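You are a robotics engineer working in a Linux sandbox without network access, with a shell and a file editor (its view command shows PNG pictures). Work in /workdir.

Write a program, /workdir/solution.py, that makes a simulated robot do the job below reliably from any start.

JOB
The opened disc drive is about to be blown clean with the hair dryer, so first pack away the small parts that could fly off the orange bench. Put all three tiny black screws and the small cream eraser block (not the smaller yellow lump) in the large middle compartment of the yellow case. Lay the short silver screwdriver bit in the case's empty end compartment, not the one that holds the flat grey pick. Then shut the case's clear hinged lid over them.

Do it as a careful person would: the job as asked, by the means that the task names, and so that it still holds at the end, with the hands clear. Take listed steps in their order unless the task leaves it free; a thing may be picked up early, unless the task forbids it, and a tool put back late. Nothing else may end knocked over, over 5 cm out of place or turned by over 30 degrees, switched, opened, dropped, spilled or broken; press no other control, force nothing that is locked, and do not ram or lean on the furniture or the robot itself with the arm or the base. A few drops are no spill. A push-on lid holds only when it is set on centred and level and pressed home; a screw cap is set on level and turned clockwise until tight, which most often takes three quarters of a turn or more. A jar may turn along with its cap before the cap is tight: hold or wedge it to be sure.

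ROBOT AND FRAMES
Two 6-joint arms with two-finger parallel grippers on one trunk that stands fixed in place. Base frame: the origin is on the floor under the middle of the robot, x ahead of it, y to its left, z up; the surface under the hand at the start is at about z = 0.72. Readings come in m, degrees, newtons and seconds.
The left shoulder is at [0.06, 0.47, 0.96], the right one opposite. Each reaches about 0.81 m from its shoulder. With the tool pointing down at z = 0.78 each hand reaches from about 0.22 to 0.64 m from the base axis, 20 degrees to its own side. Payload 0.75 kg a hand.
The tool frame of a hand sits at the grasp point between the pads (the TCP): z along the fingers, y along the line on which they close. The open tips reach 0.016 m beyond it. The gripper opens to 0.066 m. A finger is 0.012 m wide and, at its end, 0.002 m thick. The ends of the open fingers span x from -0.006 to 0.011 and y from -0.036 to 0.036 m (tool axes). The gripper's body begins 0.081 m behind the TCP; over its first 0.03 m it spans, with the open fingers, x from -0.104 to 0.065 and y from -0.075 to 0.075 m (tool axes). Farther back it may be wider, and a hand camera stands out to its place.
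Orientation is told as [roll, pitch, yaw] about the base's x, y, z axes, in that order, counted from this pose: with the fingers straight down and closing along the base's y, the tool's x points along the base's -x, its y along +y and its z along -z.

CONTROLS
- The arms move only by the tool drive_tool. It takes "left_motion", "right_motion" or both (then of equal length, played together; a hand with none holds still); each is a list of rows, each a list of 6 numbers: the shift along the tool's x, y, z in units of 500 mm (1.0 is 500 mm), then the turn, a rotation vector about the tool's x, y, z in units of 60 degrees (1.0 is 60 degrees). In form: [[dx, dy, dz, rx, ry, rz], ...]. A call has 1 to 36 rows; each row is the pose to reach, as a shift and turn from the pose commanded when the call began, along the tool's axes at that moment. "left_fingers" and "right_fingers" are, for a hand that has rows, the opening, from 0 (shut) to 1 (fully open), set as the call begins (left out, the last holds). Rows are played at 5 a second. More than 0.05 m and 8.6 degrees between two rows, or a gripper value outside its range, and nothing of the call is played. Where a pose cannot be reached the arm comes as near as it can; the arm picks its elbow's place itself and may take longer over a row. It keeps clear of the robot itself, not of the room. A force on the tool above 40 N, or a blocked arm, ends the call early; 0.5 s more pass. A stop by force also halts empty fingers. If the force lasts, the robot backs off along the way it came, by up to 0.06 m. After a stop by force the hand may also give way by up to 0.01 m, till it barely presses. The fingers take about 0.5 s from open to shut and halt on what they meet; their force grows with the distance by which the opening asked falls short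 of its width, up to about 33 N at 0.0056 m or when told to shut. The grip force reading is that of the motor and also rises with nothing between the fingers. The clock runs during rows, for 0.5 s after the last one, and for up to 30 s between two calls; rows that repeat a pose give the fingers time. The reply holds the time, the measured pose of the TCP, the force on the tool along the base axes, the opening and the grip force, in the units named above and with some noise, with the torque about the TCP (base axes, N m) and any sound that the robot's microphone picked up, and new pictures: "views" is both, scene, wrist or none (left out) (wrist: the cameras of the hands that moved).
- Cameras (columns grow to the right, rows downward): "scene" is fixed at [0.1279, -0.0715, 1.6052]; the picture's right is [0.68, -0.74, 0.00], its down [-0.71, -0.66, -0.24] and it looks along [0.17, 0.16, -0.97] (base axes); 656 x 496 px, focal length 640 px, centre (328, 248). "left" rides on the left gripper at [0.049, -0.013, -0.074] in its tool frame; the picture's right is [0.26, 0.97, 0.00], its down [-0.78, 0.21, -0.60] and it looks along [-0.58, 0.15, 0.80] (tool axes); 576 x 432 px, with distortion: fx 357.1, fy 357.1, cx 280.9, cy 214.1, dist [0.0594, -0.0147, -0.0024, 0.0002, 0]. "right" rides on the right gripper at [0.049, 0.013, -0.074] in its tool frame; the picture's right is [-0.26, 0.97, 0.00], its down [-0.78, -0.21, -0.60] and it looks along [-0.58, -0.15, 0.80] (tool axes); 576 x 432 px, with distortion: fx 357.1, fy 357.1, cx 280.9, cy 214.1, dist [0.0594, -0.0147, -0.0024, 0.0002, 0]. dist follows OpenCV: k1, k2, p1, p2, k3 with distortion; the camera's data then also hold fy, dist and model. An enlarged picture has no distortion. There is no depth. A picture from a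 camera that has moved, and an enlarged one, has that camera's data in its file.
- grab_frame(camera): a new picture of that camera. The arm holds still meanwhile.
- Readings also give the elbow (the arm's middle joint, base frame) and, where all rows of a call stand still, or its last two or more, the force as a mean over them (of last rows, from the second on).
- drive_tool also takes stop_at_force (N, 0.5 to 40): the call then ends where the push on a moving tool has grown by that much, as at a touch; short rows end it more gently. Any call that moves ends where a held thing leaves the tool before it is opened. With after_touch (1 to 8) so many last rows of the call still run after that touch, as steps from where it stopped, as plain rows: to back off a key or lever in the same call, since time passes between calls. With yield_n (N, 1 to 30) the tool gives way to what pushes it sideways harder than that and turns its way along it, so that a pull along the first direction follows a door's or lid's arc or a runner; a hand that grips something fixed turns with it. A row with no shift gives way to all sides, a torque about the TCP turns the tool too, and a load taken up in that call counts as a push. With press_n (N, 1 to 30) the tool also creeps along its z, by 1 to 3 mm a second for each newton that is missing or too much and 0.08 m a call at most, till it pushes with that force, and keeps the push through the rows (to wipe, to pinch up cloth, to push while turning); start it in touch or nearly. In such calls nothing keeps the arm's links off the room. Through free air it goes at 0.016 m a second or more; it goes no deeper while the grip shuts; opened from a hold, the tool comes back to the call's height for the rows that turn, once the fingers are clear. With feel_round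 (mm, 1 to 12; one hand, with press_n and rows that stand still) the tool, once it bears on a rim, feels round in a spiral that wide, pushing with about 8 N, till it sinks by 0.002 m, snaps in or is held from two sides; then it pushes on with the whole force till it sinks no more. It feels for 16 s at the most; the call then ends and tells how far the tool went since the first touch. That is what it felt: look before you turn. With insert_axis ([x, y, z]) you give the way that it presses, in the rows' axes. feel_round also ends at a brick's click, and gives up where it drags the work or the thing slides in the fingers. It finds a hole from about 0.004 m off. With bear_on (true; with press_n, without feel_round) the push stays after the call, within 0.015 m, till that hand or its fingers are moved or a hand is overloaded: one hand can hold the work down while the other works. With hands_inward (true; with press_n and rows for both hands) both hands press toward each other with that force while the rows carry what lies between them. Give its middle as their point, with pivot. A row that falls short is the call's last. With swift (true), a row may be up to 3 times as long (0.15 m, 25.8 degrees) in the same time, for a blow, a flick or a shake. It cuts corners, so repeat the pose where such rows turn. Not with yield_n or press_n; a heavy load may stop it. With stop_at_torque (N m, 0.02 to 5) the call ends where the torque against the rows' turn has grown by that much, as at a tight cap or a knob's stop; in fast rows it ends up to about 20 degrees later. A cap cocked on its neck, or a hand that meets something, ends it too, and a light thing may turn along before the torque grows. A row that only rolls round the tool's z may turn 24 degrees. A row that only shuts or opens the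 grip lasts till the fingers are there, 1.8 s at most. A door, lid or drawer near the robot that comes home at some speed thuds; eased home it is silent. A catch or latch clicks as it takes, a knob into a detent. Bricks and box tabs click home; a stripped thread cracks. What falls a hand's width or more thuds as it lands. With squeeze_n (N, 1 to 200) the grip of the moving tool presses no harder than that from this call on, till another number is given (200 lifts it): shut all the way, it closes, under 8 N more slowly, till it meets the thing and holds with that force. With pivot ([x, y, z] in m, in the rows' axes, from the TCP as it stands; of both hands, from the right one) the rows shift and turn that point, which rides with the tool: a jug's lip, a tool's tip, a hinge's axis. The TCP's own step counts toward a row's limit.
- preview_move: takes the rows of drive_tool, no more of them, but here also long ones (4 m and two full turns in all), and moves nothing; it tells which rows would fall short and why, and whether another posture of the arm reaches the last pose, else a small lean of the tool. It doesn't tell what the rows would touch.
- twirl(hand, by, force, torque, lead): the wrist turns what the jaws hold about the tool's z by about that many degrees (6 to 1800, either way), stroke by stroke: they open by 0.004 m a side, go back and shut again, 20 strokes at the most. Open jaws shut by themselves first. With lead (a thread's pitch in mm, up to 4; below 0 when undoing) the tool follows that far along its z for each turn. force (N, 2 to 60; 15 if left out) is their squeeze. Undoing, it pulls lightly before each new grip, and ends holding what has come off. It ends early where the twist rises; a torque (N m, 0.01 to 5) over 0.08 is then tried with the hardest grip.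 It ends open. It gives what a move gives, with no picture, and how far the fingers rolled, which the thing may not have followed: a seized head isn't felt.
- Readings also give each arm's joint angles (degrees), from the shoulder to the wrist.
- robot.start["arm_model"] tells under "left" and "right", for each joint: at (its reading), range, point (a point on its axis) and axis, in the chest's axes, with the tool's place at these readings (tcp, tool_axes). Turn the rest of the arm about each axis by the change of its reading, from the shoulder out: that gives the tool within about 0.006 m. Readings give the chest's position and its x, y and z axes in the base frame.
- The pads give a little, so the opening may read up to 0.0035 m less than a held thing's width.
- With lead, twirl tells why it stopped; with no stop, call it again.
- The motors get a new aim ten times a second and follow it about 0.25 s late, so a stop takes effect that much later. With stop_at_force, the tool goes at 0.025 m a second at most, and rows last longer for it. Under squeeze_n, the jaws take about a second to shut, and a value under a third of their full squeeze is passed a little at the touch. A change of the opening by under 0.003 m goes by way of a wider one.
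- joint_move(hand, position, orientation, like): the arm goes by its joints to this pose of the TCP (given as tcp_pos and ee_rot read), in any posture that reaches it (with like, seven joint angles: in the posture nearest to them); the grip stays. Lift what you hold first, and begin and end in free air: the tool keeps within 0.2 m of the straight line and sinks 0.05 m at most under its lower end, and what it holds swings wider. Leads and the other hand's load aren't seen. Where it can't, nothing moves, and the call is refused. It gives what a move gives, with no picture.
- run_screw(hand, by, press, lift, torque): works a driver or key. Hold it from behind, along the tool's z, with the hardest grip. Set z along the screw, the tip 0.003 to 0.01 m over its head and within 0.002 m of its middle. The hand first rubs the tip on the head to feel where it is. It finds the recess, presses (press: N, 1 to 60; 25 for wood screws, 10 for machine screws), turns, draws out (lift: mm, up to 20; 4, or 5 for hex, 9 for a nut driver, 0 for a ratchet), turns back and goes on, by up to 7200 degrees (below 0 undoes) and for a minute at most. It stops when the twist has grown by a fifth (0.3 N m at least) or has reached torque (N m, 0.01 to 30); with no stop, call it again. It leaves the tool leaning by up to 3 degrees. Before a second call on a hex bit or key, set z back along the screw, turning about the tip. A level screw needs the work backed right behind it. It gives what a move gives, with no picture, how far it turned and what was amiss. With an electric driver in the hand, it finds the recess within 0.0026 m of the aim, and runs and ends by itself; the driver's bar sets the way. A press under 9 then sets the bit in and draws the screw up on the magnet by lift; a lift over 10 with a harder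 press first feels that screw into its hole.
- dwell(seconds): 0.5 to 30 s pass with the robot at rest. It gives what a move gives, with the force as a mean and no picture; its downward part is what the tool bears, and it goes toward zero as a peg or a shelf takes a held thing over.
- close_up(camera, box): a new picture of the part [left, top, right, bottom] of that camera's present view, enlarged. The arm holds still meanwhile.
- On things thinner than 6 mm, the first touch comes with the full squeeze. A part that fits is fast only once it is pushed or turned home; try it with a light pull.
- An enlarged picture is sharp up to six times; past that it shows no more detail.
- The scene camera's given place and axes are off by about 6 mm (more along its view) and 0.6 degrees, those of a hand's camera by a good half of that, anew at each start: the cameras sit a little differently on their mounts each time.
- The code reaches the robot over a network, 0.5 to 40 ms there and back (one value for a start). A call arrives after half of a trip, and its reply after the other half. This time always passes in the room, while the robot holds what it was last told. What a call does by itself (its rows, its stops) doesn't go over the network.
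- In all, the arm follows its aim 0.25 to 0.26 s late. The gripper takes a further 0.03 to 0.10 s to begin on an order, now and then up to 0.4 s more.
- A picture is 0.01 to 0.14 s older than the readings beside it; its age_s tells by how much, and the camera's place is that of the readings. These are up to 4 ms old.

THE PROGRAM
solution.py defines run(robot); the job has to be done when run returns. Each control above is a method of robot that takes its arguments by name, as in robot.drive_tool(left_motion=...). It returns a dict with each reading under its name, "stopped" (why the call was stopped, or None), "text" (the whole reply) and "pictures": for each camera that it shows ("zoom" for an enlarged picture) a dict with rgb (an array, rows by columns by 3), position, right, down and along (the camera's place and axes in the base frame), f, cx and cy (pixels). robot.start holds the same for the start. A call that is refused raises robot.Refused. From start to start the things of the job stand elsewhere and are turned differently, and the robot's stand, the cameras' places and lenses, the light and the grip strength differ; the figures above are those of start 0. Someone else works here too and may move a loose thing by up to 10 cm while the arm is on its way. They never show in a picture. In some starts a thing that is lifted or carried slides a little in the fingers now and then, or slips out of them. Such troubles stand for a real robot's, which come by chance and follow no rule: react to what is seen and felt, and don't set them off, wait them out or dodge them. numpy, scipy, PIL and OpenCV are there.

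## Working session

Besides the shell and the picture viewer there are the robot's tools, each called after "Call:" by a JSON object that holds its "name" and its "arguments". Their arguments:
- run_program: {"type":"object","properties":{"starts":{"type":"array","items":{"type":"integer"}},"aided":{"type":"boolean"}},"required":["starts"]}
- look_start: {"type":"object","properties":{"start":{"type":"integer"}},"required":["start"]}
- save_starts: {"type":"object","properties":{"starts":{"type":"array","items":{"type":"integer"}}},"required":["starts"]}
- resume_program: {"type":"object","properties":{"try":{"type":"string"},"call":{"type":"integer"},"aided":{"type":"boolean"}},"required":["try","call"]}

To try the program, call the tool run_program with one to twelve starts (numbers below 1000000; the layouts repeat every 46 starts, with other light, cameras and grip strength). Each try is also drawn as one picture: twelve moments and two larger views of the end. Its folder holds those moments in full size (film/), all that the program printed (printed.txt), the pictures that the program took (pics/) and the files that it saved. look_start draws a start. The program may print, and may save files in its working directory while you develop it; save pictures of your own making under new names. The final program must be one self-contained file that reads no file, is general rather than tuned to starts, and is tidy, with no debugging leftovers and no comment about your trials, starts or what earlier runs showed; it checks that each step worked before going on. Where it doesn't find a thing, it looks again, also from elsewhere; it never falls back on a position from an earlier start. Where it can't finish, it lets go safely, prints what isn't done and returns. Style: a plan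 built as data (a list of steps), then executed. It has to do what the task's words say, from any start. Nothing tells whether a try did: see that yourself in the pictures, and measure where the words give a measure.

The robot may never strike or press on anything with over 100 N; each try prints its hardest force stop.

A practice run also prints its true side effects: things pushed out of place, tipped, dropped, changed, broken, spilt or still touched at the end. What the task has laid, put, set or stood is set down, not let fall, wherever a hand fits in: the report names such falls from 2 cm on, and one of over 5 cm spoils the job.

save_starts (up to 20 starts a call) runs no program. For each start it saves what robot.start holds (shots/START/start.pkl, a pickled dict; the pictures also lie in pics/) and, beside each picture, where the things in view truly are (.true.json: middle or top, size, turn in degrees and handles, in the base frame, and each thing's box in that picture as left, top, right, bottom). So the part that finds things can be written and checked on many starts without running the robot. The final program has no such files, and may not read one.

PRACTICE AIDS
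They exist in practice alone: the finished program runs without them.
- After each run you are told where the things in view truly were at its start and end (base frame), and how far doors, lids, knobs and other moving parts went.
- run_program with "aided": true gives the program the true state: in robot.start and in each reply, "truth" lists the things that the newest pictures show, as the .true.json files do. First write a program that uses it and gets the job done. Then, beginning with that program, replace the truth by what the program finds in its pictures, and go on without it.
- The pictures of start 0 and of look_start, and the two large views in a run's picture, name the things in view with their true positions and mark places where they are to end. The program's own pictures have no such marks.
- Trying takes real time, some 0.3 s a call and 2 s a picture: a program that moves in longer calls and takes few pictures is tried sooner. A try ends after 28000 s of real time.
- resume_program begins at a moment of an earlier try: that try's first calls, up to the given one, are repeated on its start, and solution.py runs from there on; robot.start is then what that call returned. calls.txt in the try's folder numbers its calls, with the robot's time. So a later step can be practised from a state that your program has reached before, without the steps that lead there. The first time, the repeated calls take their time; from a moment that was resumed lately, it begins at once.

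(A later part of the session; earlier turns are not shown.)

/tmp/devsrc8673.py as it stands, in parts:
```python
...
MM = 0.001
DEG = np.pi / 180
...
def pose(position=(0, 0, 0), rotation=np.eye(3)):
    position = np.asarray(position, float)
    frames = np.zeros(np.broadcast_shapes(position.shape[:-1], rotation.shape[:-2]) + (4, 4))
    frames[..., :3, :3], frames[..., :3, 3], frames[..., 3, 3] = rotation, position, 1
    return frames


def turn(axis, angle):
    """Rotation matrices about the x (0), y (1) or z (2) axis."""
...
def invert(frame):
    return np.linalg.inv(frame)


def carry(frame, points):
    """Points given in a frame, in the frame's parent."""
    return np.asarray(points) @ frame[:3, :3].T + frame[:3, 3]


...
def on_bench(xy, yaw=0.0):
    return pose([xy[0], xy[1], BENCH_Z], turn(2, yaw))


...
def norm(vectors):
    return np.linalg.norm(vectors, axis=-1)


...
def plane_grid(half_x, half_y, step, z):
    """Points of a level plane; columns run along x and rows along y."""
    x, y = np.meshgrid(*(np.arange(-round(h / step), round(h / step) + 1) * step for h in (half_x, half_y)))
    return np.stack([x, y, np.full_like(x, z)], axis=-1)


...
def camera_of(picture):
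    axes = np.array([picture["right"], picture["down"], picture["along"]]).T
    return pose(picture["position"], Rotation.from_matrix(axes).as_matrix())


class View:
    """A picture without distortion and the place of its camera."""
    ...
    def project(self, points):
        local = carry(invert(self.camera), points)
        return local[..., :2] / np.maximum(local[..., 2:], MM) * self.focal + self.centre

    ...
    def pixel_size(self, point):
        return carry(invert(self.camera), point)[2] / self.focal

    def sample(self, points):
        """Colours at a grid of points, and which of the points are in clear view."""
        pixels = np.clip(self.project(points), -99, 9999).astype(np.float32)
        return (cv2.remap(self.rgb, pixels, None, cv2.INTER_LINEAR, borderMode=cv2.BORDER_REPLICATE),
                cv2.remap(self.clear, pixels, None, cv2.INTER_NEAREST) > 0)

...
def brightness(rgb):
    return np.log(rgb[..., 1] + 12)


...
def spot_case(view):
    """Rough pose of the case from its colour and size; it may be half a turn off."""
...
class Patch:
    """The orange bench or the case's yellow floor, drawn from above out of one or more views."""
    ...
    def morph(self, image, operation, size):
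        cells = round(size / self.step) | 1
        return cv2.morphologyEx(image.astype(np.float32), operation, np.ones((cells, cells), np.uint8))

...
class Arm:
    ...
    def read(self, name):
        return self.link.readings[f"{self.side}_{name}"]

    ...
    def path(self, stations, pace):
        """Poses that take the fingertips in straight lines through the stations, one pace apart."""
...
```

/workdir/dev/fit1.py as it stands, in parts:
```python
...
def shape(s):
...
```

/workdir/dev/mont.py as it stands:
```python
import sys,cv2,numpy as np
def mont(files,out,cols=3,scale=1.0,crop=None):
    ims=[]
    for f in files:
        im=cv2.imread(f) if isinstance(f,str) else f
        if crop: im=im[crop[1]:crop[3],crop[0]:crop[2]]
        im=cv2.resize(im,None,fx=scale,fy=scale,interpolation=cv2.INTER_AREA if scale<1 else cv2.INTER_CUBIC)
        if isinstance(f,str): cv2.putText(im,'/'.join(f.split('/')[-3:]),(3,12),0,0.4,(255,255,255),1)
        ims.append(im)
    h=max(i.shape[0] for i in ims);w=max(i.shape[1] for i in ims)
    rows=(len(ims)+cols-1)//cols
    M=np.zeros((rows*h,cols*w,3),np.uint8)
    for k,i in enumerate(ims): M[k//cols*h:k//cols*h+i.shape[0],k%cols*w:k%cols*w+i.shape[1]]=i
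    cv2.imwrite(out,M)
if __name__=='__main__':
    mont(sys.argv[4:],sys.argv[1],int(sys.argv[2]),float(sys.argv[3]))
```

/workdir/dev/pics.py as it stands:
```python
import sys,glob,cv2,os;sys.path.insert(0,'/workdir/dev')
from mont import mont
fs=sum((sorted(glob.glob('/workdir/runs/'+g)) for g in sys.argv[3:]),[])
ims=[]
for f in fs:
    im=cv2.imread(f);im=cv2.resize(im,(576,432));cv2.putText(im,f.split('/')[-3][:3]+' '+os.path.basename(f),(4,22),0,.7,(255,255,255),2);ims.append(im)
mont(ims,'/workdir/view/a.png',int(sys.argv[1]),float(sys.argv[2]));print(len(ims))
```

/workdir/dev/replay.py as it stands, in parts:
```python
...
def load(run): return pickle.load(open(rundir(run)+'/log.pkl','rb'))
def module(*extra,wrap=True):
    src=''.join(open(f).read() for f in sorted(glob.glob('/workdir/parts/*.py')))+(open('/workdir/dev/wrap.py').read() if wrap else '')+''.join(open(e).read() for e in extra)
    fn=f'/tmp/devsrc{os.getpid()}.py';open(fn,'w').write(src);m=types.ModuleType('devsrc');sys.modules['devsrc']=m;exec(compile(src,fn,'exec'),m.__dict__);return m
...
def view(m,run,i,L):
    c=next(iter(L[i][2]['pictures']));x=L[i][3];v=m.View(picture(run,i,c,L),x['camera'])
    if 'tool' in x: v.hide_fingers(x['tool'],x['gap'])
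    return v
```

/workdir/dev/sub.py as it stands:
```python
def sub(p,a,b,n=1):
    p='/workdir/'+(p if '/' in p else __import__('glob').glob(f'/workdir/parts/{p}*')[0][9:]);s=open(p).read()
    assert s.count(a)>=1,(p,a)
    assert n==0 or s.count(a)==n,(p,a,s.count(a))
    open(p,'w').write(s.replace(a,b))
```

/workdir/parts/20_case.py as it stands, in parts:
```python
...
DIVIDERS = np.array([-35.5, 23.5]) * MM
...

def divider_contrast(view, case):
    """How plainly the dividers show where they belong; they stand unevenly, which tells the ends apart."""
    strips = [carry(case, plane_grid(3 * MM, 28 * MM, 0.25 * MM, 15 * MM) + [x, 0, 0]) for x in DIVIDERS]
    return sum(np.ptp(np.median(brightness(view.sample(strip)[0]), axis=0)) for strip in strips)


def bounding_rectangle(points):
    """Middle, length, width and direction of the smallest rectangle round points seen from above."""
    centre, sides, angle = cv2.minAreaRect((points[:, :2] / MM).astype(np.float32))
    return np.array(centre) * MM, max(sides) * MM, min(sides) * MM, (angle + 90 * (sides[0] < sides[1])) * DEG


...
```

```bash
cd /workdir && cat > /tmp/c.py <<'EOF'
import sys;sys.path.insert(0,'/workdir/dev')
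from replay import *
np.set_printoptions(precision=2,suppress=True)
R={}
for d in glob.glob('shots/*'):
    n=int(os.path.basename(d));p=pickle.load(open(d+'/start.pkl','rb'))['pictures']['scene'];R[n]=p
for d in glob.glob('runs/0*'):
    if os.path.exists(d+'/log.pkl') and os.path.basename(d)>'013':
        n=int(d.split('start')[1].split('_')[0]);R[n]=load('/workdir/'+d)[0][2]['pictures'].get('scene') or R.get(n)
for l in range(46):
    print(l,*[f"{n}:{np.array(R[n]['position'])}/{R[n]['f']:.0f}" for n in sorted(R) if n%46==l and R[n]])
EOF
python /tmp/c.py | head -30; cat dev/t_first.py
```

```text
0 0:[ 0.13 -0.07  1.61]/640 46:[0.01 0.18 1.57]/557 92:[ 0.03 -0.05  1.58]/681
1 1:[ 0.48 -0.14  1.61]/636 47:[ 0.31 -0.08  1.62]/654 93:[0.3  0.1  1.64]/417
2 2:[0.2  0.05 1.67]/584 48:[ 0.1  -0.1   1.64]/666 94:[0.06 0.06 1.63]/511
3 3:[0.17 0.21 1.6 ]/681 49:[0.21 0.07 1.6 ]/491 95:[0.08 0.22 1.56]/654
4 4:[0.12 0.18 1.54]/569 50:[ 0.47 -0.17  1.57]/604 96:[ 0.89 -0.23  1.24]/650
5 5:[ 0.31 -0.14  1.57]/681 51:[ 0.41 -0.19  1.56]/681 97:[0.49 0.07 1.57]/681
6 6:[ 0.53 -0.1   1.62]/672 52:[ 0.13 -0.15  1.61]/681 98:[ 0.53 -0.18  1.61]/538
7 7:[ 0.23 -0.21  1.58]/681 53:[ 0.07 -0.1   1.56]/681 99:[ 0.06 -0.14  1.58]/644
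8 8:[ 0.64 -0.08  1.57]/681 54:[ 0.1  -0.06  1.57]/681 100:[ 0.49 -0.06  1.58]/582
9 9:[0.2  0.15 1.62]/681 55:[ 0.13 -0.01  1.63]/592
10 10:[ 0.22 -0.02  1.66]/681 56:[ 0.04 -0.2   1.62]/681
11 11:[ 0.6  -0.16  1.61]/500 57:[ 0.44 -0.03  1.67]/681
12 12:[ 0.54 -0.07  1.61]/569 58:[0.23 0.14 1.98]/681
13 13:[ 0.15 -0.09  1.66]/681 59:[ 0.01 -0.07  1.63]/681
14 14:[ 0.63 -0.24  1.95]/681 60:[0.14 0.14 1.62]/630
15 15:[0.14 0.05 1.63]/627 61:[0.23 0.   1.63]/568
16 16:[-0.04 -0.2   1.9 ]/681 62:[0.58 0.1  1.57]/575
17 17:[ 0.42 -0.04  1.68]/463 63:[ 0.39 -0.16  1.67]/525
18 18:[ 0.11 -0.08  1.64]/612 64:[ 0.12 -0.01  1.65]/681
19 19:[ 0.14 -0.05  1.65]/562 65:[ 0.49 -0.14  1.66]/509
20 20:[ 0.19 -0.04  1.65]/641 66:[0.11 0.05 1.63]/486
21 21:[0.53 0.18 1.58]/670 67:[0.08 0.01 1.61]/554
22 22:[0.13 0.16 1.58]/681 68:[0.18 0.05 1.6 ]/626 2000:[ 0.14 -0.21  1.59]/674
23 23:[-0.04  0.08  1.61]/612 69:[ 0.11 -0.28  1.61]/681 115:[ 0.04 -0.15  1.63]/677 2001:[ 0.05 -0.19  1.62]/656
24 24:[ 0.1  -0.29  1.57]/668 70:[ 0.09 -0.04  1.58]/681 2002:[ 0.13 -0.15  1.62]/621
25 25:[0.22 0.15 1.6 ]/681 71:[0.13 0.02 1.6 ]/620 2003:[ 0.18 -0.01  1.6 ]/681
26 26:[0.64 0.   1.93]/681 72:[ 0.54 -0.03  1.6 ]/545 118:[ 0.39 -0.16  1.97]/681 2004:[ 0.24 -0.17  1.63]/681
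27 27:[0.   0.12 1.56]/542 73:[0.09 0.04 1.59]/537 2005:[0.41 0.23 1.66]/681
28 28:[ 0.14 -0.18  1.61]/617 74:[0.12 0.25 1.57]/616 2006:[0.14 0.09 1.62]/609
29 29:[ 0.4  -0.13  1.7 ]/449 75:[ 0.1  -0.01  1.67]/531 2007:[0.04 0.07 1.64]/528
"""first closings on standing screws: height over the felt surface and outcome"""
import sys;sys.path.insert(0,'/workdir/dev')
from replay import *
import re
R=[]
for run in sorted(sum((glob.glob('/workdir/runs/'+a) for a in sys.argv[1:]),[])):
    if not os.path.exists(run+'/log.pkl'): continue
    L=load(run);T=open(run+'/dev.txt').read().split('\n');up=False
    for l in T:
        w=l.split()
        if len(w)<2: continue
        if w[1]=='grip': side='left' if 'left' in l else 'right';ang=[float(a) for a in re.findall(r'\[(.*?)\]',l)[1].split()]
        if w[1]=='seen': up=' up ' in l
        if w[1]=='touch' and up:
            up=False;i=int(w[0]);k=next((k for k in range(i+1,min(i+12,len(L))) if 'squeeze_n' in L[k][1]),None)
            if k is None or L[k][1][side+'_fingers']>0 or L[k][1]['squeeze_n']!=14: continue
            z=lambda j:L[j][2][side+'_tcp_pos'][2]*1e3
            R.append((os.path.basename(run),k,round(z(k-1)-z(i),1),round(z(k)-z(i),1),ang[1],ang[2],round(L[k][2][side+'_finger_gap']*1e3,1),L[k][2][side+'_finger_force'],np.round(L[k-1][3]['err'],1)))
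print(len(R))
for r in R:
    if r[6]<.5: print(*r)
Z=np.array([(r[2],r[3],r[6]) for r in R if abs(r[4])<=15])
for c in (0,1): print([f'{a:.1f}:{int((Z[k,2]<.5).sum())}/{int(k.sum())}' for a in np.arange(0,8,.3) if (k:=(Z[:,c]>=a)&(Z[:,c]<a+.3)).any()])
print([f'{a:.1f}:{np.sort(Z[k,2]).tolist()}' for a in np.arange(0,8,.5) if (k:=(Z[:,1]>=a)&(Z[:,1]<a+.5)).any()])
```

Call:
{"name": "save_starts", "arguments": {"starts": [200,201,202,203,204,205,206,207,208,209,210,211,212,213,214,215,216,217,218,219]}}

```text
shots/200: start.pkl, pics/000_scene.true.json, pics/000_right.true.json, pics/000_left.true.json
shots/201: start.pkl, pics/000_scene.true.json, pics/000_right.true.json, pics/000_left.true.json
shots/202: start.pkl, pics/000_scene.true.json, pics/000_right.true.json, pics/000_left.true.json
shots/203: start.pkl, pics/000_scene.true.json, pics/000_right.true.json, pics/000_left.true.json
shots/204: start.pkl, pics/000_scene.true.json, pics/000_right.true.json, pics/000_left.true.json
shots/205: start.pkl, pics/000_scene.true.json, pics/000_right.true.json, pics/000_left.true.json
shots/206: start.pkl, pics/000_scene.true.json, pics/000_right.true.json, pics/000_left.true.json
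shots/207: start.pkl, pics/000_scene.true.json, pics/000_right.true.json, pics/000_left.true.json
shots/208: start.pkl, pics/000_scene.true.json, pics/000_right.true.json, pics/000_left.true.json
shots/209: start.pkl, pics/000_scene.true.json, pics/000_right.true.json, pics/000_left.true.json
shots/210: start.pkl, pics/000_scene.true.json, pics/000_right.true.json, pics/000_left.true.json
shots/211: start.pkl, pics/000_scene.true.json, pics/000_right.true.json, pics/000_left.true.json
shots/212: start.pkl, pics/000_scene.true.json, pics/000_right.true.json, pics/000_left.true.json
shots/213: start.pkl, pics/000_scene.true.json, pics/000_right.true.json, pics/000_left.true.json
shots/214: start.pkl, pics/000_scene.true.json, pics/000_right.true.json, pics/000_left.true.json
shots/215: start.pkl, pics/000_scene.true.json, pics/000_right.true.json, pics/000_left.true.json
shots/216: start.pkl, pics/000_scene.true.json, pics/000_right.true.json, pics/000_left.true.json
shots/217: start.pkl, pics/000_scene.true.json, pics/000_right.true.json, pics/000_left.true.json
shots/218: start.pkl, pics/000_scene.true.json, pics/000_right.true.json, pics/000_left.true.json
shots/219: start.pkl, pics/000_scene.true.json, pics/000_right.true.json, pics/000_left.true.json
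```

Call:
{"name": "save_starts", "arguments": {"starts": [220,221,222,223,224,225,226,227,228,229,230,231,232,233,234,235,236,237,238,239]}}

```text
shots/220: start.pkl, pics/000_scene.true.json, pics/000_right.true.json, pics/000_left.true.json
shots/221: start.pkl, pics/000_scene.true.json, pics/000_right.true.json, pics/000_left.true.json
shots/222: start.pkl, pics/000_scene.true.json, pics/000_right.true.json, pics/000_left.true.json
shots/223: start.pkl, pics/000_scene.true.json, pics/000_right.true.json, pics/000_left.true.json
shots/224: start.pkl, pics/000_scene.true.json, pics/000_right.true.json, pics/000_left.true.json
shots/225: start.pkl, pics/000_scene.true.json, pics/000_right.true.json, pics/000_left.true.json
shots/226: start.pkl, pics/000_scene.true.json, pics/000_right.true.json, pics/000_left.true.json
shots/227: start.pkl, pics/000_scene.true.json, pics/000_right.true.json, pics/000_left.true.json
shots/228: start.pkl, pics/000_scene.true.json, pics/000_right.true.json, pics/000_left.true.json
shots/229: start.pkl, pics/000_scene.true.json, pics/000_right.true.json, pics/000_left.true.json
shots/230: start.pkl, pics/000_scene.true.json, pics/000_right.true.json, pics/000_left.true.json
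shots/231: start.pkl, pics/000_scene.true.json, pics/000_right.true.json, pics/000_left.true.json
shots/232: start.pkl, pics/000_scene.true.json, pics/000_right.true.json, pics/000_left.true.json
shots/233: start.pkl, pics/000_scene.true.json, pics/000_right.true.json, pics/000_left.true.json
shots/234: start.pkl, pics/000_scene.true.json, pics/000_right.true.json, pics/000_left.true.json
shots/235: start.pkl, pics/000_scene.true.json, pics/000_right.true.json, pics/000_left.true.json
shots/236: start.pkl, pics/000_scene.true.json, pics/000_right.true.json, pics/000_left.true.json
shots/237: start.pkl, pics/000_scene.true.json, pics/000_right.true.json, pics/000_left.true.json
shots/238: start.pkl, pics/000_scene.true.json, pics/000_right.true.json, pics/000_left.true.json
shots/239: start.pkl, pics/000_scene.true.json, pics/000_right.true.json, pics/000_left.true.json
```

Call:
{"name": "save_starts", "arguments": {"starts": [240,241,242,243,244,245,246,247,248,249,250,251,252,253,254,255,256,257,258,259]}}

```text
shots/240: start.pkl, pics/000_scene.true.json, pics/000_right.true.json, pics/000_left.true.json
shots/241: start.pkl, pics/000_scene.true.json, pics/000_right.true.json, pics/000_left.true.json
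shots/242: start.pkl, pics/000_scene.true.json, pics/000_right.true.json, pics/000_left.true.json
shots/243: start.pkl, pics/000_scene.true.json, pics/000_right.true.json, pics/000_left.true.json
shots/244: start.pkl, pics/000_scene.true.json, pics/000_right.true.json, pics/000_left.true.json
shots/245: start.pkl, pics/000_scene.true.json, pics/000_right.true.json, pics/000_left.true.json
shots/246: start.pkl, pics/000_scene.true.json, pics/000_right.true.json, pics/000_left.true.json
shots/247: start.pkl, pics/000_scene.true.json, pics/000_right.true.json, pics/000_left.true.json
shots/248: start.pkl, pics/000_scene.true.json, pics/000_right.true.json, pics/000_left.true.json
shots/249: start.pkl, pics/000_scene.true.json, pics/000_right.true.json, pics/000_left.true.json
shots/250: start.pkl, pics/000_scene.true.json, pics/000_right.true.json, pics/000_left.true.json
shots/251: start.pkl, pics/000_scene.true.json, pics/000_right.true.json, pics/000_left.true.json
shots/252: start.pkl, pics/000_scene.true.json, pics/000_right.true.json, pics/000_left.true.json
shots/253: start.pkl, pics/000_scene.true.json, pics/000_right.true.json, pics/000_left.true.json
shots/254: start.pkl, pics/000_scene.true.json, pics/000_right.true.json, pics/000_left.true.json
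shots/255: start.pkl, pics/000_scene.true.json, pics/000_right.true.json, pics/000_left.true.json
shots/256: start.pkl, pics/000_scene.true.json, pics/000_right.true.json, pics/000_left.true.json
shots/257: start.pkl, pics/000_scene.true.json, pics/000_right.true.json, pics/000_left.true.json
shots/258: start.pkl, pics/000_scene.true.json, pics/000_right.true.json, pics/000_left.true.json
shots/259: start.pkl, pics/000_scene.true.json, pics/000_right.true.json, pics/000_left.true.json
```

Call:
{"name": "save_starts", "arguments": {"starts": [260,261,262,263,264,265,266,267,268,269,270,271,272,273,274,275,276,277,278,279]}}

```text
shots/260: start.pkl, pics/000_scene.true.json, pics/000_right.true.json, pics/000_left.true.json
shots/261: start.pkl, pics/000_scene.true.json, pics/000_right.true.json, pics/000_left.true.json
shots/262: start.pkl, pics/000_scene.true.json, pics/000_right.true.json, pics/000_left.true.json
shots/263: start.pkl, pics/000_scene.true.json, pics/000_right.true.json, pics/000_left.true.json
shots/264: start.pkl, pics/000_scene.true.json, pics/000_right.true.json, pics/000_left.true.json
shots/265: start.pkl, pics/000_scene.true.json, pics/000_right.true.json, pics/000_left.true.json
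shots/266: start.pkl, pics/000_scene.true.json, pics/000_right.true.json, pics/000_left.true.json
shots/267: start.pkl, pics/000_scene.true.json, pics/000_right.true.json, pics/000_left.true.json
shots/268: start.pkl, pics/000_scene.true.json, pics/000_right.true.json, pics/000_left.true.json
shots/269: start.pkl, pics/000_scene.true.json, pics/000_right.true.json, pics/000_left.true.json
shots/270: start.pkl, pics/000_scene.true.json, pics/000_right.true.json, pics/000_left.true.json
shots/271: start.pkl, pics/000_scene.true.json, pics/000_right.true.json, pics/000_left.true.json
shots/272: start.pkl, pics/000_scene.true.json, pics/000_right.true.json, pics/000_left.true.json
shots/273: start.pkl, pics/000_scene.true.json, pics/000_right.true.json, pics/000_left.true.json
shots/274: start.pkl, pics/000_scene.true.json, pics/000_right.true.json, pics/000_left.true.json
shots/275: start.pkl, pics/000_scene.true.json, pics/000_right.true.json, pics/000_left.true.json
shots/276: start.pkl, pics/000_scene.true.json, pics/000_right.true.json, pics/000_left.true.json
shots/277: start.pkl, pics/000_scene.true.json, pics/000_right.true.json, pics/000_left.true.json
shots/278: start.pkl, pics/000_scene.true.json, pics/000_right.true.json, pics/000_left.true.json
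shots/279: start.pkl, pics/000_scene.true.json, pics/000_right.true.json, pics/000_left.true.json
```

Call:
{"name": "save_starts", "arguments": {"starts": [280,281,282,283,284,285,286,287,288,289,290,291,292,293,294,295,296,297,298,299]}}

```text
shots/280: start.pkl, pics/000_scene.true.json, pics/000_right.true.json, pics/000_left.true.json
shots/281: start.pkl, pics/000_scene.true.json, pics/000_right.true.json, pics/000_left.true.json
shots/282: start.pkl, pics/000_scene.true.json, pics/000_right.true.json, pics/000_left.true.json
shots/283: start.pkl, pics/000_scene.true.json, pics/000_right.true.json, pics/000_left.true.json
shots/284: start.pkl, pics/000_scene.true.json, pics/000_right.true.json, pics/000_left.true.json
shots/285: start.pkl, pics/000_scene.true.json, pics/000_right.true.json, pics/000_left.true.json
shots/286: start.pkl, pics/000_scene.true.json, pics/000_right.true.json, pics/000_left.true.json
shots/287: start.pkl, pics/000_scene.true.json, pics/000_right.true.json, pics/000_left.true.json
shots/288: start.pkl, pics/000_scene.true.json, pics/000_right.true.json, pics/000_left.true.json
shots/289: start.pkl, pics/000_scene.true.json, pics/000_right.true.json, pics/000_left.true.json
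shots/290: start.pkl, pics/000_scene.true.json, pics/000_right.true.json, pics/000_left.true.json
shots/291: start.pkl, pics/000_scene.true.json, pics/000_right.true.json, pics/000_left.true.json
shots/292: start.pkl, pics/000_scene.true.json, pics/000_right.true.json, pics/000_left.true.json
shots/293: start.pkl, pics/000_scene.true.json, pics/000_right.true.json, pics/000_left.true.json
shots/294: start.pkl, pics/000_scene.true.json, pics/000_right.true.json, pics/000_left.true.json
shots/295: start.pkl, pics/000_scene.true.json, pics/000_right.true.json, pics/000_left.true.json
shots/296: start.pkl, pics/000_scene.true.json, pics/000_right.true.json, pics/000_left.true.json
shots/297: start.pkl, pics/000_scene.true.json, pics/000_right.true.json, pics/000_left.true.json
shots/298: start.pkl, pics/000_scene.true.json, pics/000_right.true.json, pics/000_left.true.json
shots/299: start.pkl, pics/000_scene.true.json, pics/000_right.true.json, pics/000_left.true.json
```

Call:
{"name": "save_starts", "arguments": {"starts": [300,301,302,303,304,305,306,307,308,309,310,311,312,313,314,315,316,317,318,319]}}

```text
shots/300: start.pkl, pics/000_scene.true.json, pics/000_right.true.json, pics/000_left.true.json
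shots/301: start.pkl, pics/000_scene.true.json, pics/000_right.true.json, pics/000_left.true.json
shots/302: start.pkl, pics/000_scene.true.json, pics/000_right.true.json, pics/000_left.true.json
shots/303: start.pkl, pics/000_scene.true.json, pics/000_right.true.json, pics/000_left.true.json
shots/304: start.pkl, pics/000_scene.true.json, pics/000_right.true.json, pics/000_left.true.json
shots/305: start.pkl, pics/000_scene.true.json, pics/000_right.true.json, pics/000_left.true.json
shots/306: start.pkl, pics/000_scene.true.json, pics/000_right.true.json, pics/000_left.true.json
shots/307: start.pkl, pics/000_scene.true.json, pics/000_right.true.json, pics/000_left.true.json
shots/308: start.pkl, pics/000_scene.true.json, pics/000_right.true.json, pics/000_left.true.json
shots/309: start.pkl, pics/000_scene.true.json, pics/000_right.true.json, pics/000_left.true.json
shots/310: start.pkl, pics/000_scene.true.json, pics/000_right.true.json, pics/000_left.true.json
shots/311: start.pkl, pics/000_scene.true.json, pics/000_right.true.json, pics/000_left.true.json
shots/312: start.pkl, pics/000_scene.true.json, pics/000_right.true.json, pics/000_left.true.json
shots/313: start.pkl, pics/000_scene.true.json, pics/000_right.true.json, pics/000_left.true.json
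shots/314: start.pkl, pics/000_scene.true.json, pics/000_right.true.json, pics/000_left.true.json
shots/315: start.pkl, pics/000_scene.true.json, pics/000_right.true.json, pics/000_left.true.json
shots/316: start.pkl, pics/000_scene.true.json, pics/000_right.true.json, pics/000_left.true.json
shots/317: start.pkl, pics/000_scene.true.json, pics/000_right.true.json, pics/000_left.true.json
shots/318: start.pkl, pics/000_scene.true.json, pics/000_right.true.json, pics/000_left.true.json
shots/319: start.pkl, pics/000_scene.true.json, pics/000_right.true.json, pics/000_left.true.json
```

```bash
cd /workdir && cat > dev/t_cams.py <<'EOF'
import sys,json;sys.path.insert(0,'/workdir/dev')
from replay import *
np.set_printoptions(precision=2,suppress=True)
m=module(wrap=False);MM=m.MM;DEG=m.DEG
def things(n):
    t={}
    for c in ['scene','left','right']:
        for x in json.load(open(f'/workdir/shots/{n}/pics/000_{c}.true.json'))['things']: t[(x['name'],tuple(x.get('centre',x.get('top'))))]=x
    return lambda name:[x for x in t.values() if x['name']==name]
def true_case(n):
    l=things(n)('clear case lid')[0];yaw=np.arctan2(l['axis'][1],l['axis'][0]);return m.on_bench(np.array(l['pivot'])+m.turn(2,yaw)@[0,.041,0],yaw)
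if __name__=='__main__':
  R=[]
  for d in glob.glob('shots/*'):
    n=int(os.path.basename(d));p=pickle.load(open(d+'/start.pkl','rb'))['pictures']['scene'];v=m.View(p,m.camera_of(p))
    try: case=true_case(n)
    except Exception as e: print(n,'nolid');continue
    s=m.carry(m.invert(case),v.camera[:3,3]);px=v.project(m.carry(case,m.CASE_CORNERS));size=np.array(v.rgb.shape[1::-1])
    g=m.spot_case(v);rim=np.median(v.sample(m.carry(case,m.plane_grid(.05,.001,.001,.018)+[0,.036,0]))[0].reshape(-1,3),0)
    bench=np.median(v.sample(m.carry(case,m.plane_grid(.05,.03,.002,0)+[-.03,.12,0]))[0].reshape(-1,3),0)
    R.append((n,round(m.norm(s[:2])/s[2],2),round(v.pixel_size(case[:3,3])/MM,2),round(min(px.min(),(size-px).min())),None if g is None else round(m.norm(g[:2,3]-case[:2,3])/MM),rim.round(),bench.round(),s))
  print(len(R))
  for name,key in (('slant',lambda r:-r[1]),('pixel',lambda r:-r[2]),('edge',lambda r:r[3]),('spot',lambda r:-(r[4] if r[4] is not None else 999)),('dark',lambda r:r[6][0]),('bright',lambda r:-r[6][0]),('pale',lambda r:-r[6][1]/r[6][0])):
    print(name)
    for r in sorted(R,key=key)[:12 if name=='slant' else 5]: print('  ',*r)
EOF
python dev/t_cams.py
```

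```text
192
slant
   35 0.58 1.43 156 8 [59. 42.  6.] [194.  79.  25.] [-0.49  0.06  0.85]
   2013 0.57 1.79 132 6 [171. 136.  30.] [166.  69.  35.] [-0.46  0.16  0.85]
   229 0.56 1.74 136 11 [111.  44.  21.] [147.  59.  27.] [-0.48  0.17  0.92]
   4 0.54 1.62 135 6 [255. 215.  73.] [197.  83.  46.] [-0.36  0.25  0.82]
   266 0.54 1.66 129 5 [191. 162.  39.] [127.  56.  32.] [-0.36  0.31  0.88]
   247 0.54 1.67 143 None [95. 52. 19.] [193.  89.  51.] [-0.12  0.47  0.9 ]
   46 0.52 1.72 145 8 [91. 78. 33.] [222.  97.  41.] [-0.37  0.25  0.85]
   23 0.51 1.62 135 3 [169. 118.  30.] [235.  96.  33.] [-0.42  0.15  0.89]
   255 0.51 1.54 147 8 [106.  59.   2.] [201.  86.  41.] [-0.15  0.41  0.85]
   271 0.51 1.46 148 6 [86. 68. 45.] [196.  85.  39.] [-0.21  0.37  0.84]
   27 0.51 1.72 131 2 [131.  95.  16.] [181.  78.  34.] [-0.25  0.35  0.84]
   301 0.51 1.35 142 10 [162. 139.  43.] [118.  51.  28.] [-0.07  0.42  0.84]
pixel
   29 0.15 2.17 160 4 [204. 163.  36.] [183.  73.  25.] [-0.14 -0.01  0.98]
   305 0.23 2.09 144 10 [147. 116.   2.] [134.  57.  26.] [-0.01 -0.21  0.92]
   315 0.05 2.04 146 13 [148. 109.  16.] [190.  75.  27.] [-0.   -0.05  0.96]
   17 0.08 2.01 115 3 [178. 137.  23.] [191.  76.  25.] [-0.06  0.04  0.96]
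   213 0.39 2.01 130 11 [193. 152.  46.] [211.  89.  38.] [-0.4   0.3   1.29]
edge
   21 0.22 1.27 10 23 [159. 117.  19.] [156.  64.  23.] [0.17 0.08 0.86]
   244 0.18 1.35 13 4 [181. 139.   8.] [178.  72.  26.] [ 0.16 -0.05  0.89]
   298 0.11 1.4 15 10 [128.  48.  17.] [163.  62.  21.] [ 0.07 -0.06  0.86]
   268 0.07 1.42 15 4 [232. 169.  38.] [175.  63.  21.] [0.06 0.   0.85]
   2012 0.09 1.39 15 10 [93. 38. 16.] [140.  59.  27.] [0.06 0.05 0.87]
spot
   247 0.54 1.67 143 None [95. 52. 19.] [193.  89.  51.] [-0.12  0.47  0.9 ]
   245 0.25 1.91 156 27 [116.  46.  14.] [205.  81.  28.] [-0.3   0.08  1.27]
   248 0.5 1.56 154 23 [141.  55.  23.] [207.  81.  21.] [-0.43  0.09  0.88]
   21 0.22 1.27 10 23 [159. 117.  19.] [156.  64.  23.] [0.17 0.08 0.86]
   285 0.48 1.62 123 21 [207. 162.  44.] [132.  53.  23.] [-0.31  0.28  0.87]
dark
   45 0.23 1.99 157 3 [184. 137.  62.] [53. 51. 46.] [-0.24  0.19  1.33]
   270 0.28 1.93 112 8 [133.  56.  22.] [55. 53. 40.] [-0.35  0.09  1.28]
   225 0.29 1.29 91 7 [195. 144.  44.] [86. 76. 54.] [-0.09  0.24  0.87]
   20 0.29 1.48 102 15 [99. 53. 11.] [110.  41.  16.] [-0.22  0.16  0.93]
   2005 0.21 1.36 78 20 [99. 38. 19.] [116.  44.  16.] [0.13 0.15 0.94]
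bright
   7 0.24 1.26 101 11 [176.  72.  38.] [255. 115.  46.] [-0.15 -0.14  0.86]
   15 0.39 1.54 106 7 [255. 252. 113.] [255. 132.  65.] [-0.25  0.26  0.91]
   2004 0.29 1.34 115 3 [188. 143.  50.] [254. 107.  38.] [-0.24 -0.1   0.91]
   313 0.05 1.33 56 6 [145.  83.  23.] [247. 111.  46.] [0.03 0.03 0.93]
   308 0.34 1.5 130 3 [224. 184.  92.] [246. 111.  49.] [-0.26  0.18  0.93]
pale
   270 0.28 1.93 112 8 [133.  56.  22.] [55. 53. 40.] [-0.35  0.09  1.28]
   45 0.23 1.99 157 3 [184. 137.  62.] [53. 51. 46.] [-0.24  0.19  1.33]
   225 0.29 1.29 91 7 [195. 144.  44.] [86. 76. 54.] [-0.09  0.24  0.87]
   15 0.39 1.54 106 7 [255. 252. 113.] [255. 132.  65.] [-0.25  0.26  0.91]
   247 0.54 1.67 143 None [95. 52. 19.] [193.  89.  51.] [-0.12  0.47  0.9 ]
```

Call:
{"name": "save_starts", "arguments": {"starts": [96]}}

```text
shots/96: start.pkl, pics/000_scene.true.json, pics/000_right.true.json, pics/000_left.true.json
```

```bash
cd /workdir && cat > /tmp/c.py <<'EOF'
import sys;sys.path.insert(0,'/workdir/dev')
from replay import *
np.set_printoptions(precision=2,suppress=True)
print(pickle.load(open('shots/96/start.pkl','rb'))['pictures']['scene']['position'])
for d in pickle.load(open('/tmp/flip.pkl','rb')):
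    s=d['close'][1][:3,3]-d['fits'][0][0][:3,3]
    if d['first'] and np.hypot(*s[:2])/s[2]>.55: print(d['name'],s)
EOF
python /tmp/c.py; python dev/pics.py 3 0.75 'shots/247/pics/000_scene.png' 'shots/245/pics/000_scene.png' 'shots/21/pics/000_scene.png'
```

```text
[ 0.89 -0.23  1.24]
030_start96:9 [ 0.4  -0.16  0.52]Traceback (most recent call last):
  File "/workdir/dev/pics.py", line 7, in <module>
    mont(ims,'/workdir/view/a.png',int(sys.argv[1]),float(sys.argv[2]));print(len(ims))
    ~~~~^^^^^^^^^^^^^^^^^^^^^^^^^^^^^^^^^^^^^^^^^^^^^^^^^^^^^^^^^^^^^^^
  File "/workdir/dev/mont.py", line 10, in mont
    h=max(i.shape[0] for i in ims);w=max(i.shape[1] for i in ims)
ValueError: max() iterable argument is empty
```

View /workdir/view/a.png

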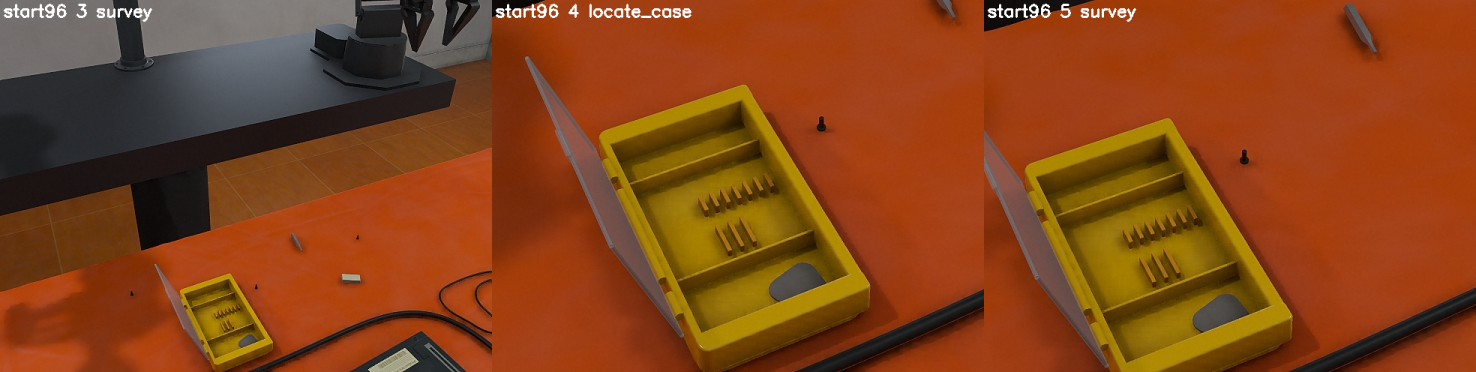

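```bash
cd /workdir && python dev/pics.py 3 0.75 '../shots/247/pics/000_scene.png' '../shots/245/pics/000_scene.png' '../shots/21/pics/000_scene.png' || cat dev/pics.py
cat > dev/t_flip.py <<'EOF'
import sys;sys.path.insert(0,'/workdir/dev')
from replay import *
from scipy import ndimage
m=module(wrap=False);D=pickle.load(open('/tmp/flip.pkl','rb'));MM=m.MM
def div(v,f): 
    strips=[v.sample(m.carry(f[0],m.plane_grid(3*MM,28*MM,0.25*MM,15*MM)+[x,0,0]))[0] for x in m.DIVIDERS]
    return sum(np.ptp(np.median(m.brightness(s),axis=0)) for s in strips)
def ridge(v,f):
    strips=[v.sample(m.carry(f[0],m.plane_grid(3*MM,28*MM,0.25*MM,15*MM)+[x,0,0]))[0] for x in m.DIVIDERS]
    return sum(ndimage.white_tophat(np.median(m.brightness(s),axis=0),13)[8:17].max() for s in strips)
def n(v,f): return len(f[1])
def ribs(v,f):
    b=m.brightness(v.sample(m.carry(f[0],m.plane_grid(3*MM,9*MM,0.25*MM,6*MM)+np.array([-12.5,18,0])*MM))[0]).mean(axis=1)
    return np.median(np.abs(ndimage.gaussian_filter1d(b,2,order=1)))*100
def ribs2(v,f):
    c=v.sample(m.carry(f[0],m.plane_grid(3*MM,9*MM,0.25*MM,6*MM)+np.array([-12.5,18,0])*MM))[0].mean(axis=1)
    return np.median(np.abs(ndimage.gaussian_filter1d(c[:,1]/c[:,0],2,order=1)))*100
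def pick(v,f):
    p=m.Patch([v],f[0]@m.pose([40*MM,0,0]),16*MM,32*MM,MM,in_case=True)
    return p.morph(p.morph(p.tint,cv2.MORPH_BLACKHAT,31*MM),cv2.MORPH_ERODE,11*MM).max()
for f in div,ridge,n,ribs,ribs2,pick:
  P=np.array([[f(m.View(*d['close']),x) for x in d['fits']] for d in D],float);o=np.argsort(P[:,0]/(P[:,1]+1e-9))[:5]
  print(f.__name__,np.sort(P[:,0])[:5].round(2),np.sort(P[:,1])[-5:].round(2),*[f"{D[k]['name']}{'F'*D[k]['first']}{P[k].round(2)}" for k in o])
EOF
python dev/t_flip.py
```

```text
3
div [0.65 0.65 0.66 0.73 0.77] [0.78 0.82 1.25 1.26 1.27] 030_start96:81[0.65 1.26] 030_start96:9F[0.65 1.25] 030_start96:74[0.66 1.27] 023_start67:203[1.19 0.7 ] 025_start133:208[1.43 0.82]
ridge [0.02 0.03 0.03 0.18 0.29] [0.06 0.07 0.07 0.07 0.08] 023_start61:258[0.48 0.08] 030_start93:323[0.51 0.07] 029_start85:1277[0.38 0.04] 030_start93:298[0.74 0.07] 029_start85:1345[0.41 0.04]
n [48. 50. 50. 50. 50.] [59. 59. 59. 59. 59.] 025_start70:255[50. 55.] 025_start72:11F[53. 56.] 025_start72:86[54. 55.] 025_start72:95[54. 55.] 025_start76:11F[59. 58.]
ribs [0.63 1.31 1.4  1.44 1.45] [1.79 2.04 2.06 2.12 2.17] 027_start80:231[1.73 1.07] 027_start80:215[3.62 2.12] 025_start70:234[1.45 0.83] 025_start70:255[0.63 0.3 ] 023_start59:208[4.32 2.04]
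ribs2 [0.3  0.3  0.32 0.33 0.33] [0.17 0.17 0.18 0.26 0.29] 023_start63:251[0.45 0.17] 020_start53:223[0.95 0.26] 030_start134:216[0.33 0.08] 023_start57:233[0.33 0.08] 030_start134:235[0.4 0.1]
pick [0.16 0.18 0.2  0.22 0.35] [0.45 0.45 0.54 0.6  0.62] 023_start58:220[0.2  0.45] 030_start93:323[0.16 0.24] 023_start63:251[0.46 0.54] 030_start115:222[0.38 0.43] 023_start64:214[0.18 0.19]
```

View /workdir/view/a.png

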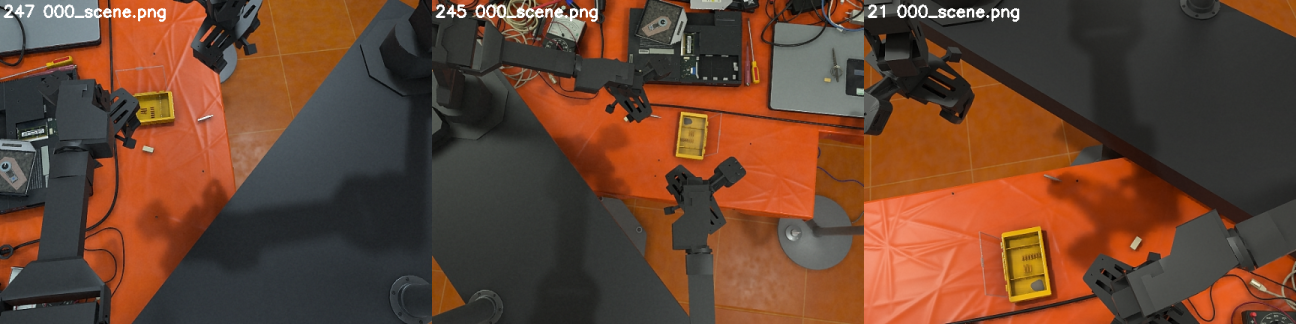

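```bash
cd /workdir && cat > /tmp/e.py <<'EOF'
import sys;sys.path.insert(0,'/workdir/dev')
from sub import sub
s=open('/workdir/parts/20_case.py').read()
old=s[s.index('def divider_contrast'):s.index('def bounding_rectangle')]
sub('20',old,'''def inside_match(view, case):
    """How plainly the row of ribs and the dividers show where they belong; this tells the case's ends apart."""
    def strip(x, y, z, half_y):
        return view.sample(carry(case, plane_grid(3 * MM, half_y, 0.25 * MM, z) + [x, y, 0]))[0]

    red, green, _ = strip(-12.5 * MM, 18 * MM, 6 * MM, 9 * MM).mean(axis=1).T
    stripes = 100 * np.median(np.abs(ndimage.gaussian_filter1d(green / (red + 1), 2, order=1)))
    profiles = [np.median(brightness(strip(x, 0, 15 * MM, 28 * MM)), axis=0) for x in DIVIDERS]
    return stripes + sum(ndimage.white_tophat(profile, 13)[8:-8].max() for profile in profiles)


''')
sub('70','divider_contrast','inside_match')
EOF
python /tmp/e.py; cat >> dev/t_flip.py <<'EOF'
P=np.array([[m.inside_match(m.View(*d['close']),x[0]) for x in d['fits']] for d in D],float);o=np.argsort(P[:,0]-P[:,1])[:5];print(*[f"{D[k]['name']}{P[k].round(2)}" for k in o])
EOF
python dev/t_flip.py | tail -1; grep -v '!!' runs/030_start118/dev.txt | cut -c1-190 | sed -n 18,62p
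```

```text
029_start85:13[0.78 0.07] 027_start85:13[0.78 0.07] 030_start115:222[0.82 0.07] 030_start96:81[0.83 0.06] 027_start89:238[0.84 0.06]
101   holds 0.0007 z 26
102   glide [ 0.24 20.84 11.28] err [0.43 0.06 1.76]
104   glide [ 0.24 20.84 32.  ] err [ 0.23  0.49 -1.04]
117 survey [486.09 -61.23] -0.3 lid 111 s(662,-206|0.33) s(555,-127|0.37) b(328,-30|0.01) e(505,14|0.06) s+(8,16|1.22) s+(0,18|1.28)
117 grip screw [ 662.65 -206.06] right [225.  30.   5.] t 0.5
120 TROUBLE the screw is not where it was seen
133 survey [486.07 -61.24] -0.3 lid 111 s(662,-206|0.33) s(555,-127|0.37) b(328,-30|0.01) e(505,14|0.06) s+(8,16|1.22) s+(0,18|1.27)
133 grip screw [ 555.   -127.25] right [315. -10. -10.] t 0.8
136   seen screw [0.8 0.7] 0.0 up 0.92
139   touch [1.85 1.21 3.83]
143   holds 0.0007 z 31
148 TROUBLE the case is not where it was seen
149 TROUBLE the right hand has no free way with its load
160   touch [  0.78   0.34 -25.11]
174 survey [482.62 -68.88] -8.2 lid 120 s(662,-205|0.33) b(328,-30|0.01) e(505,14|0.06) s+(14,-8|1.24) s+(7,16|1.27) s+(0,18|1.27)
174 grip screw [ 662.65 -205.87] right [180.  35.   0.] t 0.4
177 TROUBLE the screw is not where it was seen
190 survey [482.63 -68.88] -8.2 lid 120 s(662,-205|0.31) b(328,-30|0.01) e(505,14|0.06) s+(14,-8|1.23) s+(7,16|1.27) s+(0,18|1.28)
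190 grip screw [ 662.86 -205.86] right [ 30. -25.  -5.] t 0.6
193   seen screw [-6.3  -4.36] -67.1  0.59
193 grip screw [ 656.56 -210.22] right [ 30. -15.  10.] t 0.6
197 TROUBLE the screw is not where it was seen
210 survey [482.64 -68.87] -8.2 lid 120 s(662,-205|0.32) b(327,-30|0.02) e(505,14|0.06) s+(14,-8|1.23) s+(7,16|1.26) s+(0,18|1.28)
210 grip eraser [505.37  14.11] right [180.  20.   5.] t 2.4
213   seen eraser [ 0.29 -0.39] 0.1  
217   touch [0.72 0.94 1.59]
219   holds 0.0115 z 30
223   case off [-0.24  0.59  0.22] -0.3
225   holds 0.0115 z 26
226   glide [-10.73 -18.31   9.77] err [ 0.04 -0.51  1.25]
228   glide [-10.73 -18.31  32.  ] err [-0.03  1.54 -0.89]
241 survey [482.63 -68.87] -8.2 lid 120 s(662,-205|0.32) s(716,306|0.75) b(328,-30|0.01) s+(14,-8|1.24) s+(7,16|1.27) s+(0,18|1.28) e+(-13,-17|1.01)
241 grip bit [328.03 -30.08] right [180.   5.   0.] t 1.8
244   seen bit [ 1.2  -0.01] 0.0  
248   touch [0.7  0.25 1.35]
250   holds 0.0058 z 30
253   case off [ 1.    0.59 -0.25] -0.8
254   holds 0.0058 z 25
255   glide [-44.7    0.25  11.08] err [ 0.03 -0.29  0.43]
257   glide [-44.7    0.25  32.  ] err [-0.3   0.6  -2.07]
270 survey [482.9  -69.46] -8.8 lid 120 s(662,-205|0.33) s+(14,-8|1.26) s+(8,16|1.24) s+(0,18|1.23) e+(-13,-17|1.01) b+(-45,0|1.01)
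270 lid right [-0.96 -0.26 -0.09  0.08  0.02 -1.  ] t 0.6
274   glide [-0.   21.   19.48] err [2.17 1.3  2.63]
275   glide [-0. 21. 45.] err [ 0.87  0.24 -2.49]
288 survey [482.77 -69.42] -8.9 lid 0 s(662,-205|0.32) s+(14,-8|1.30) s+(8,16|1.28) e+(-13,-16|1.02) b+(-45,0|1.03)
```

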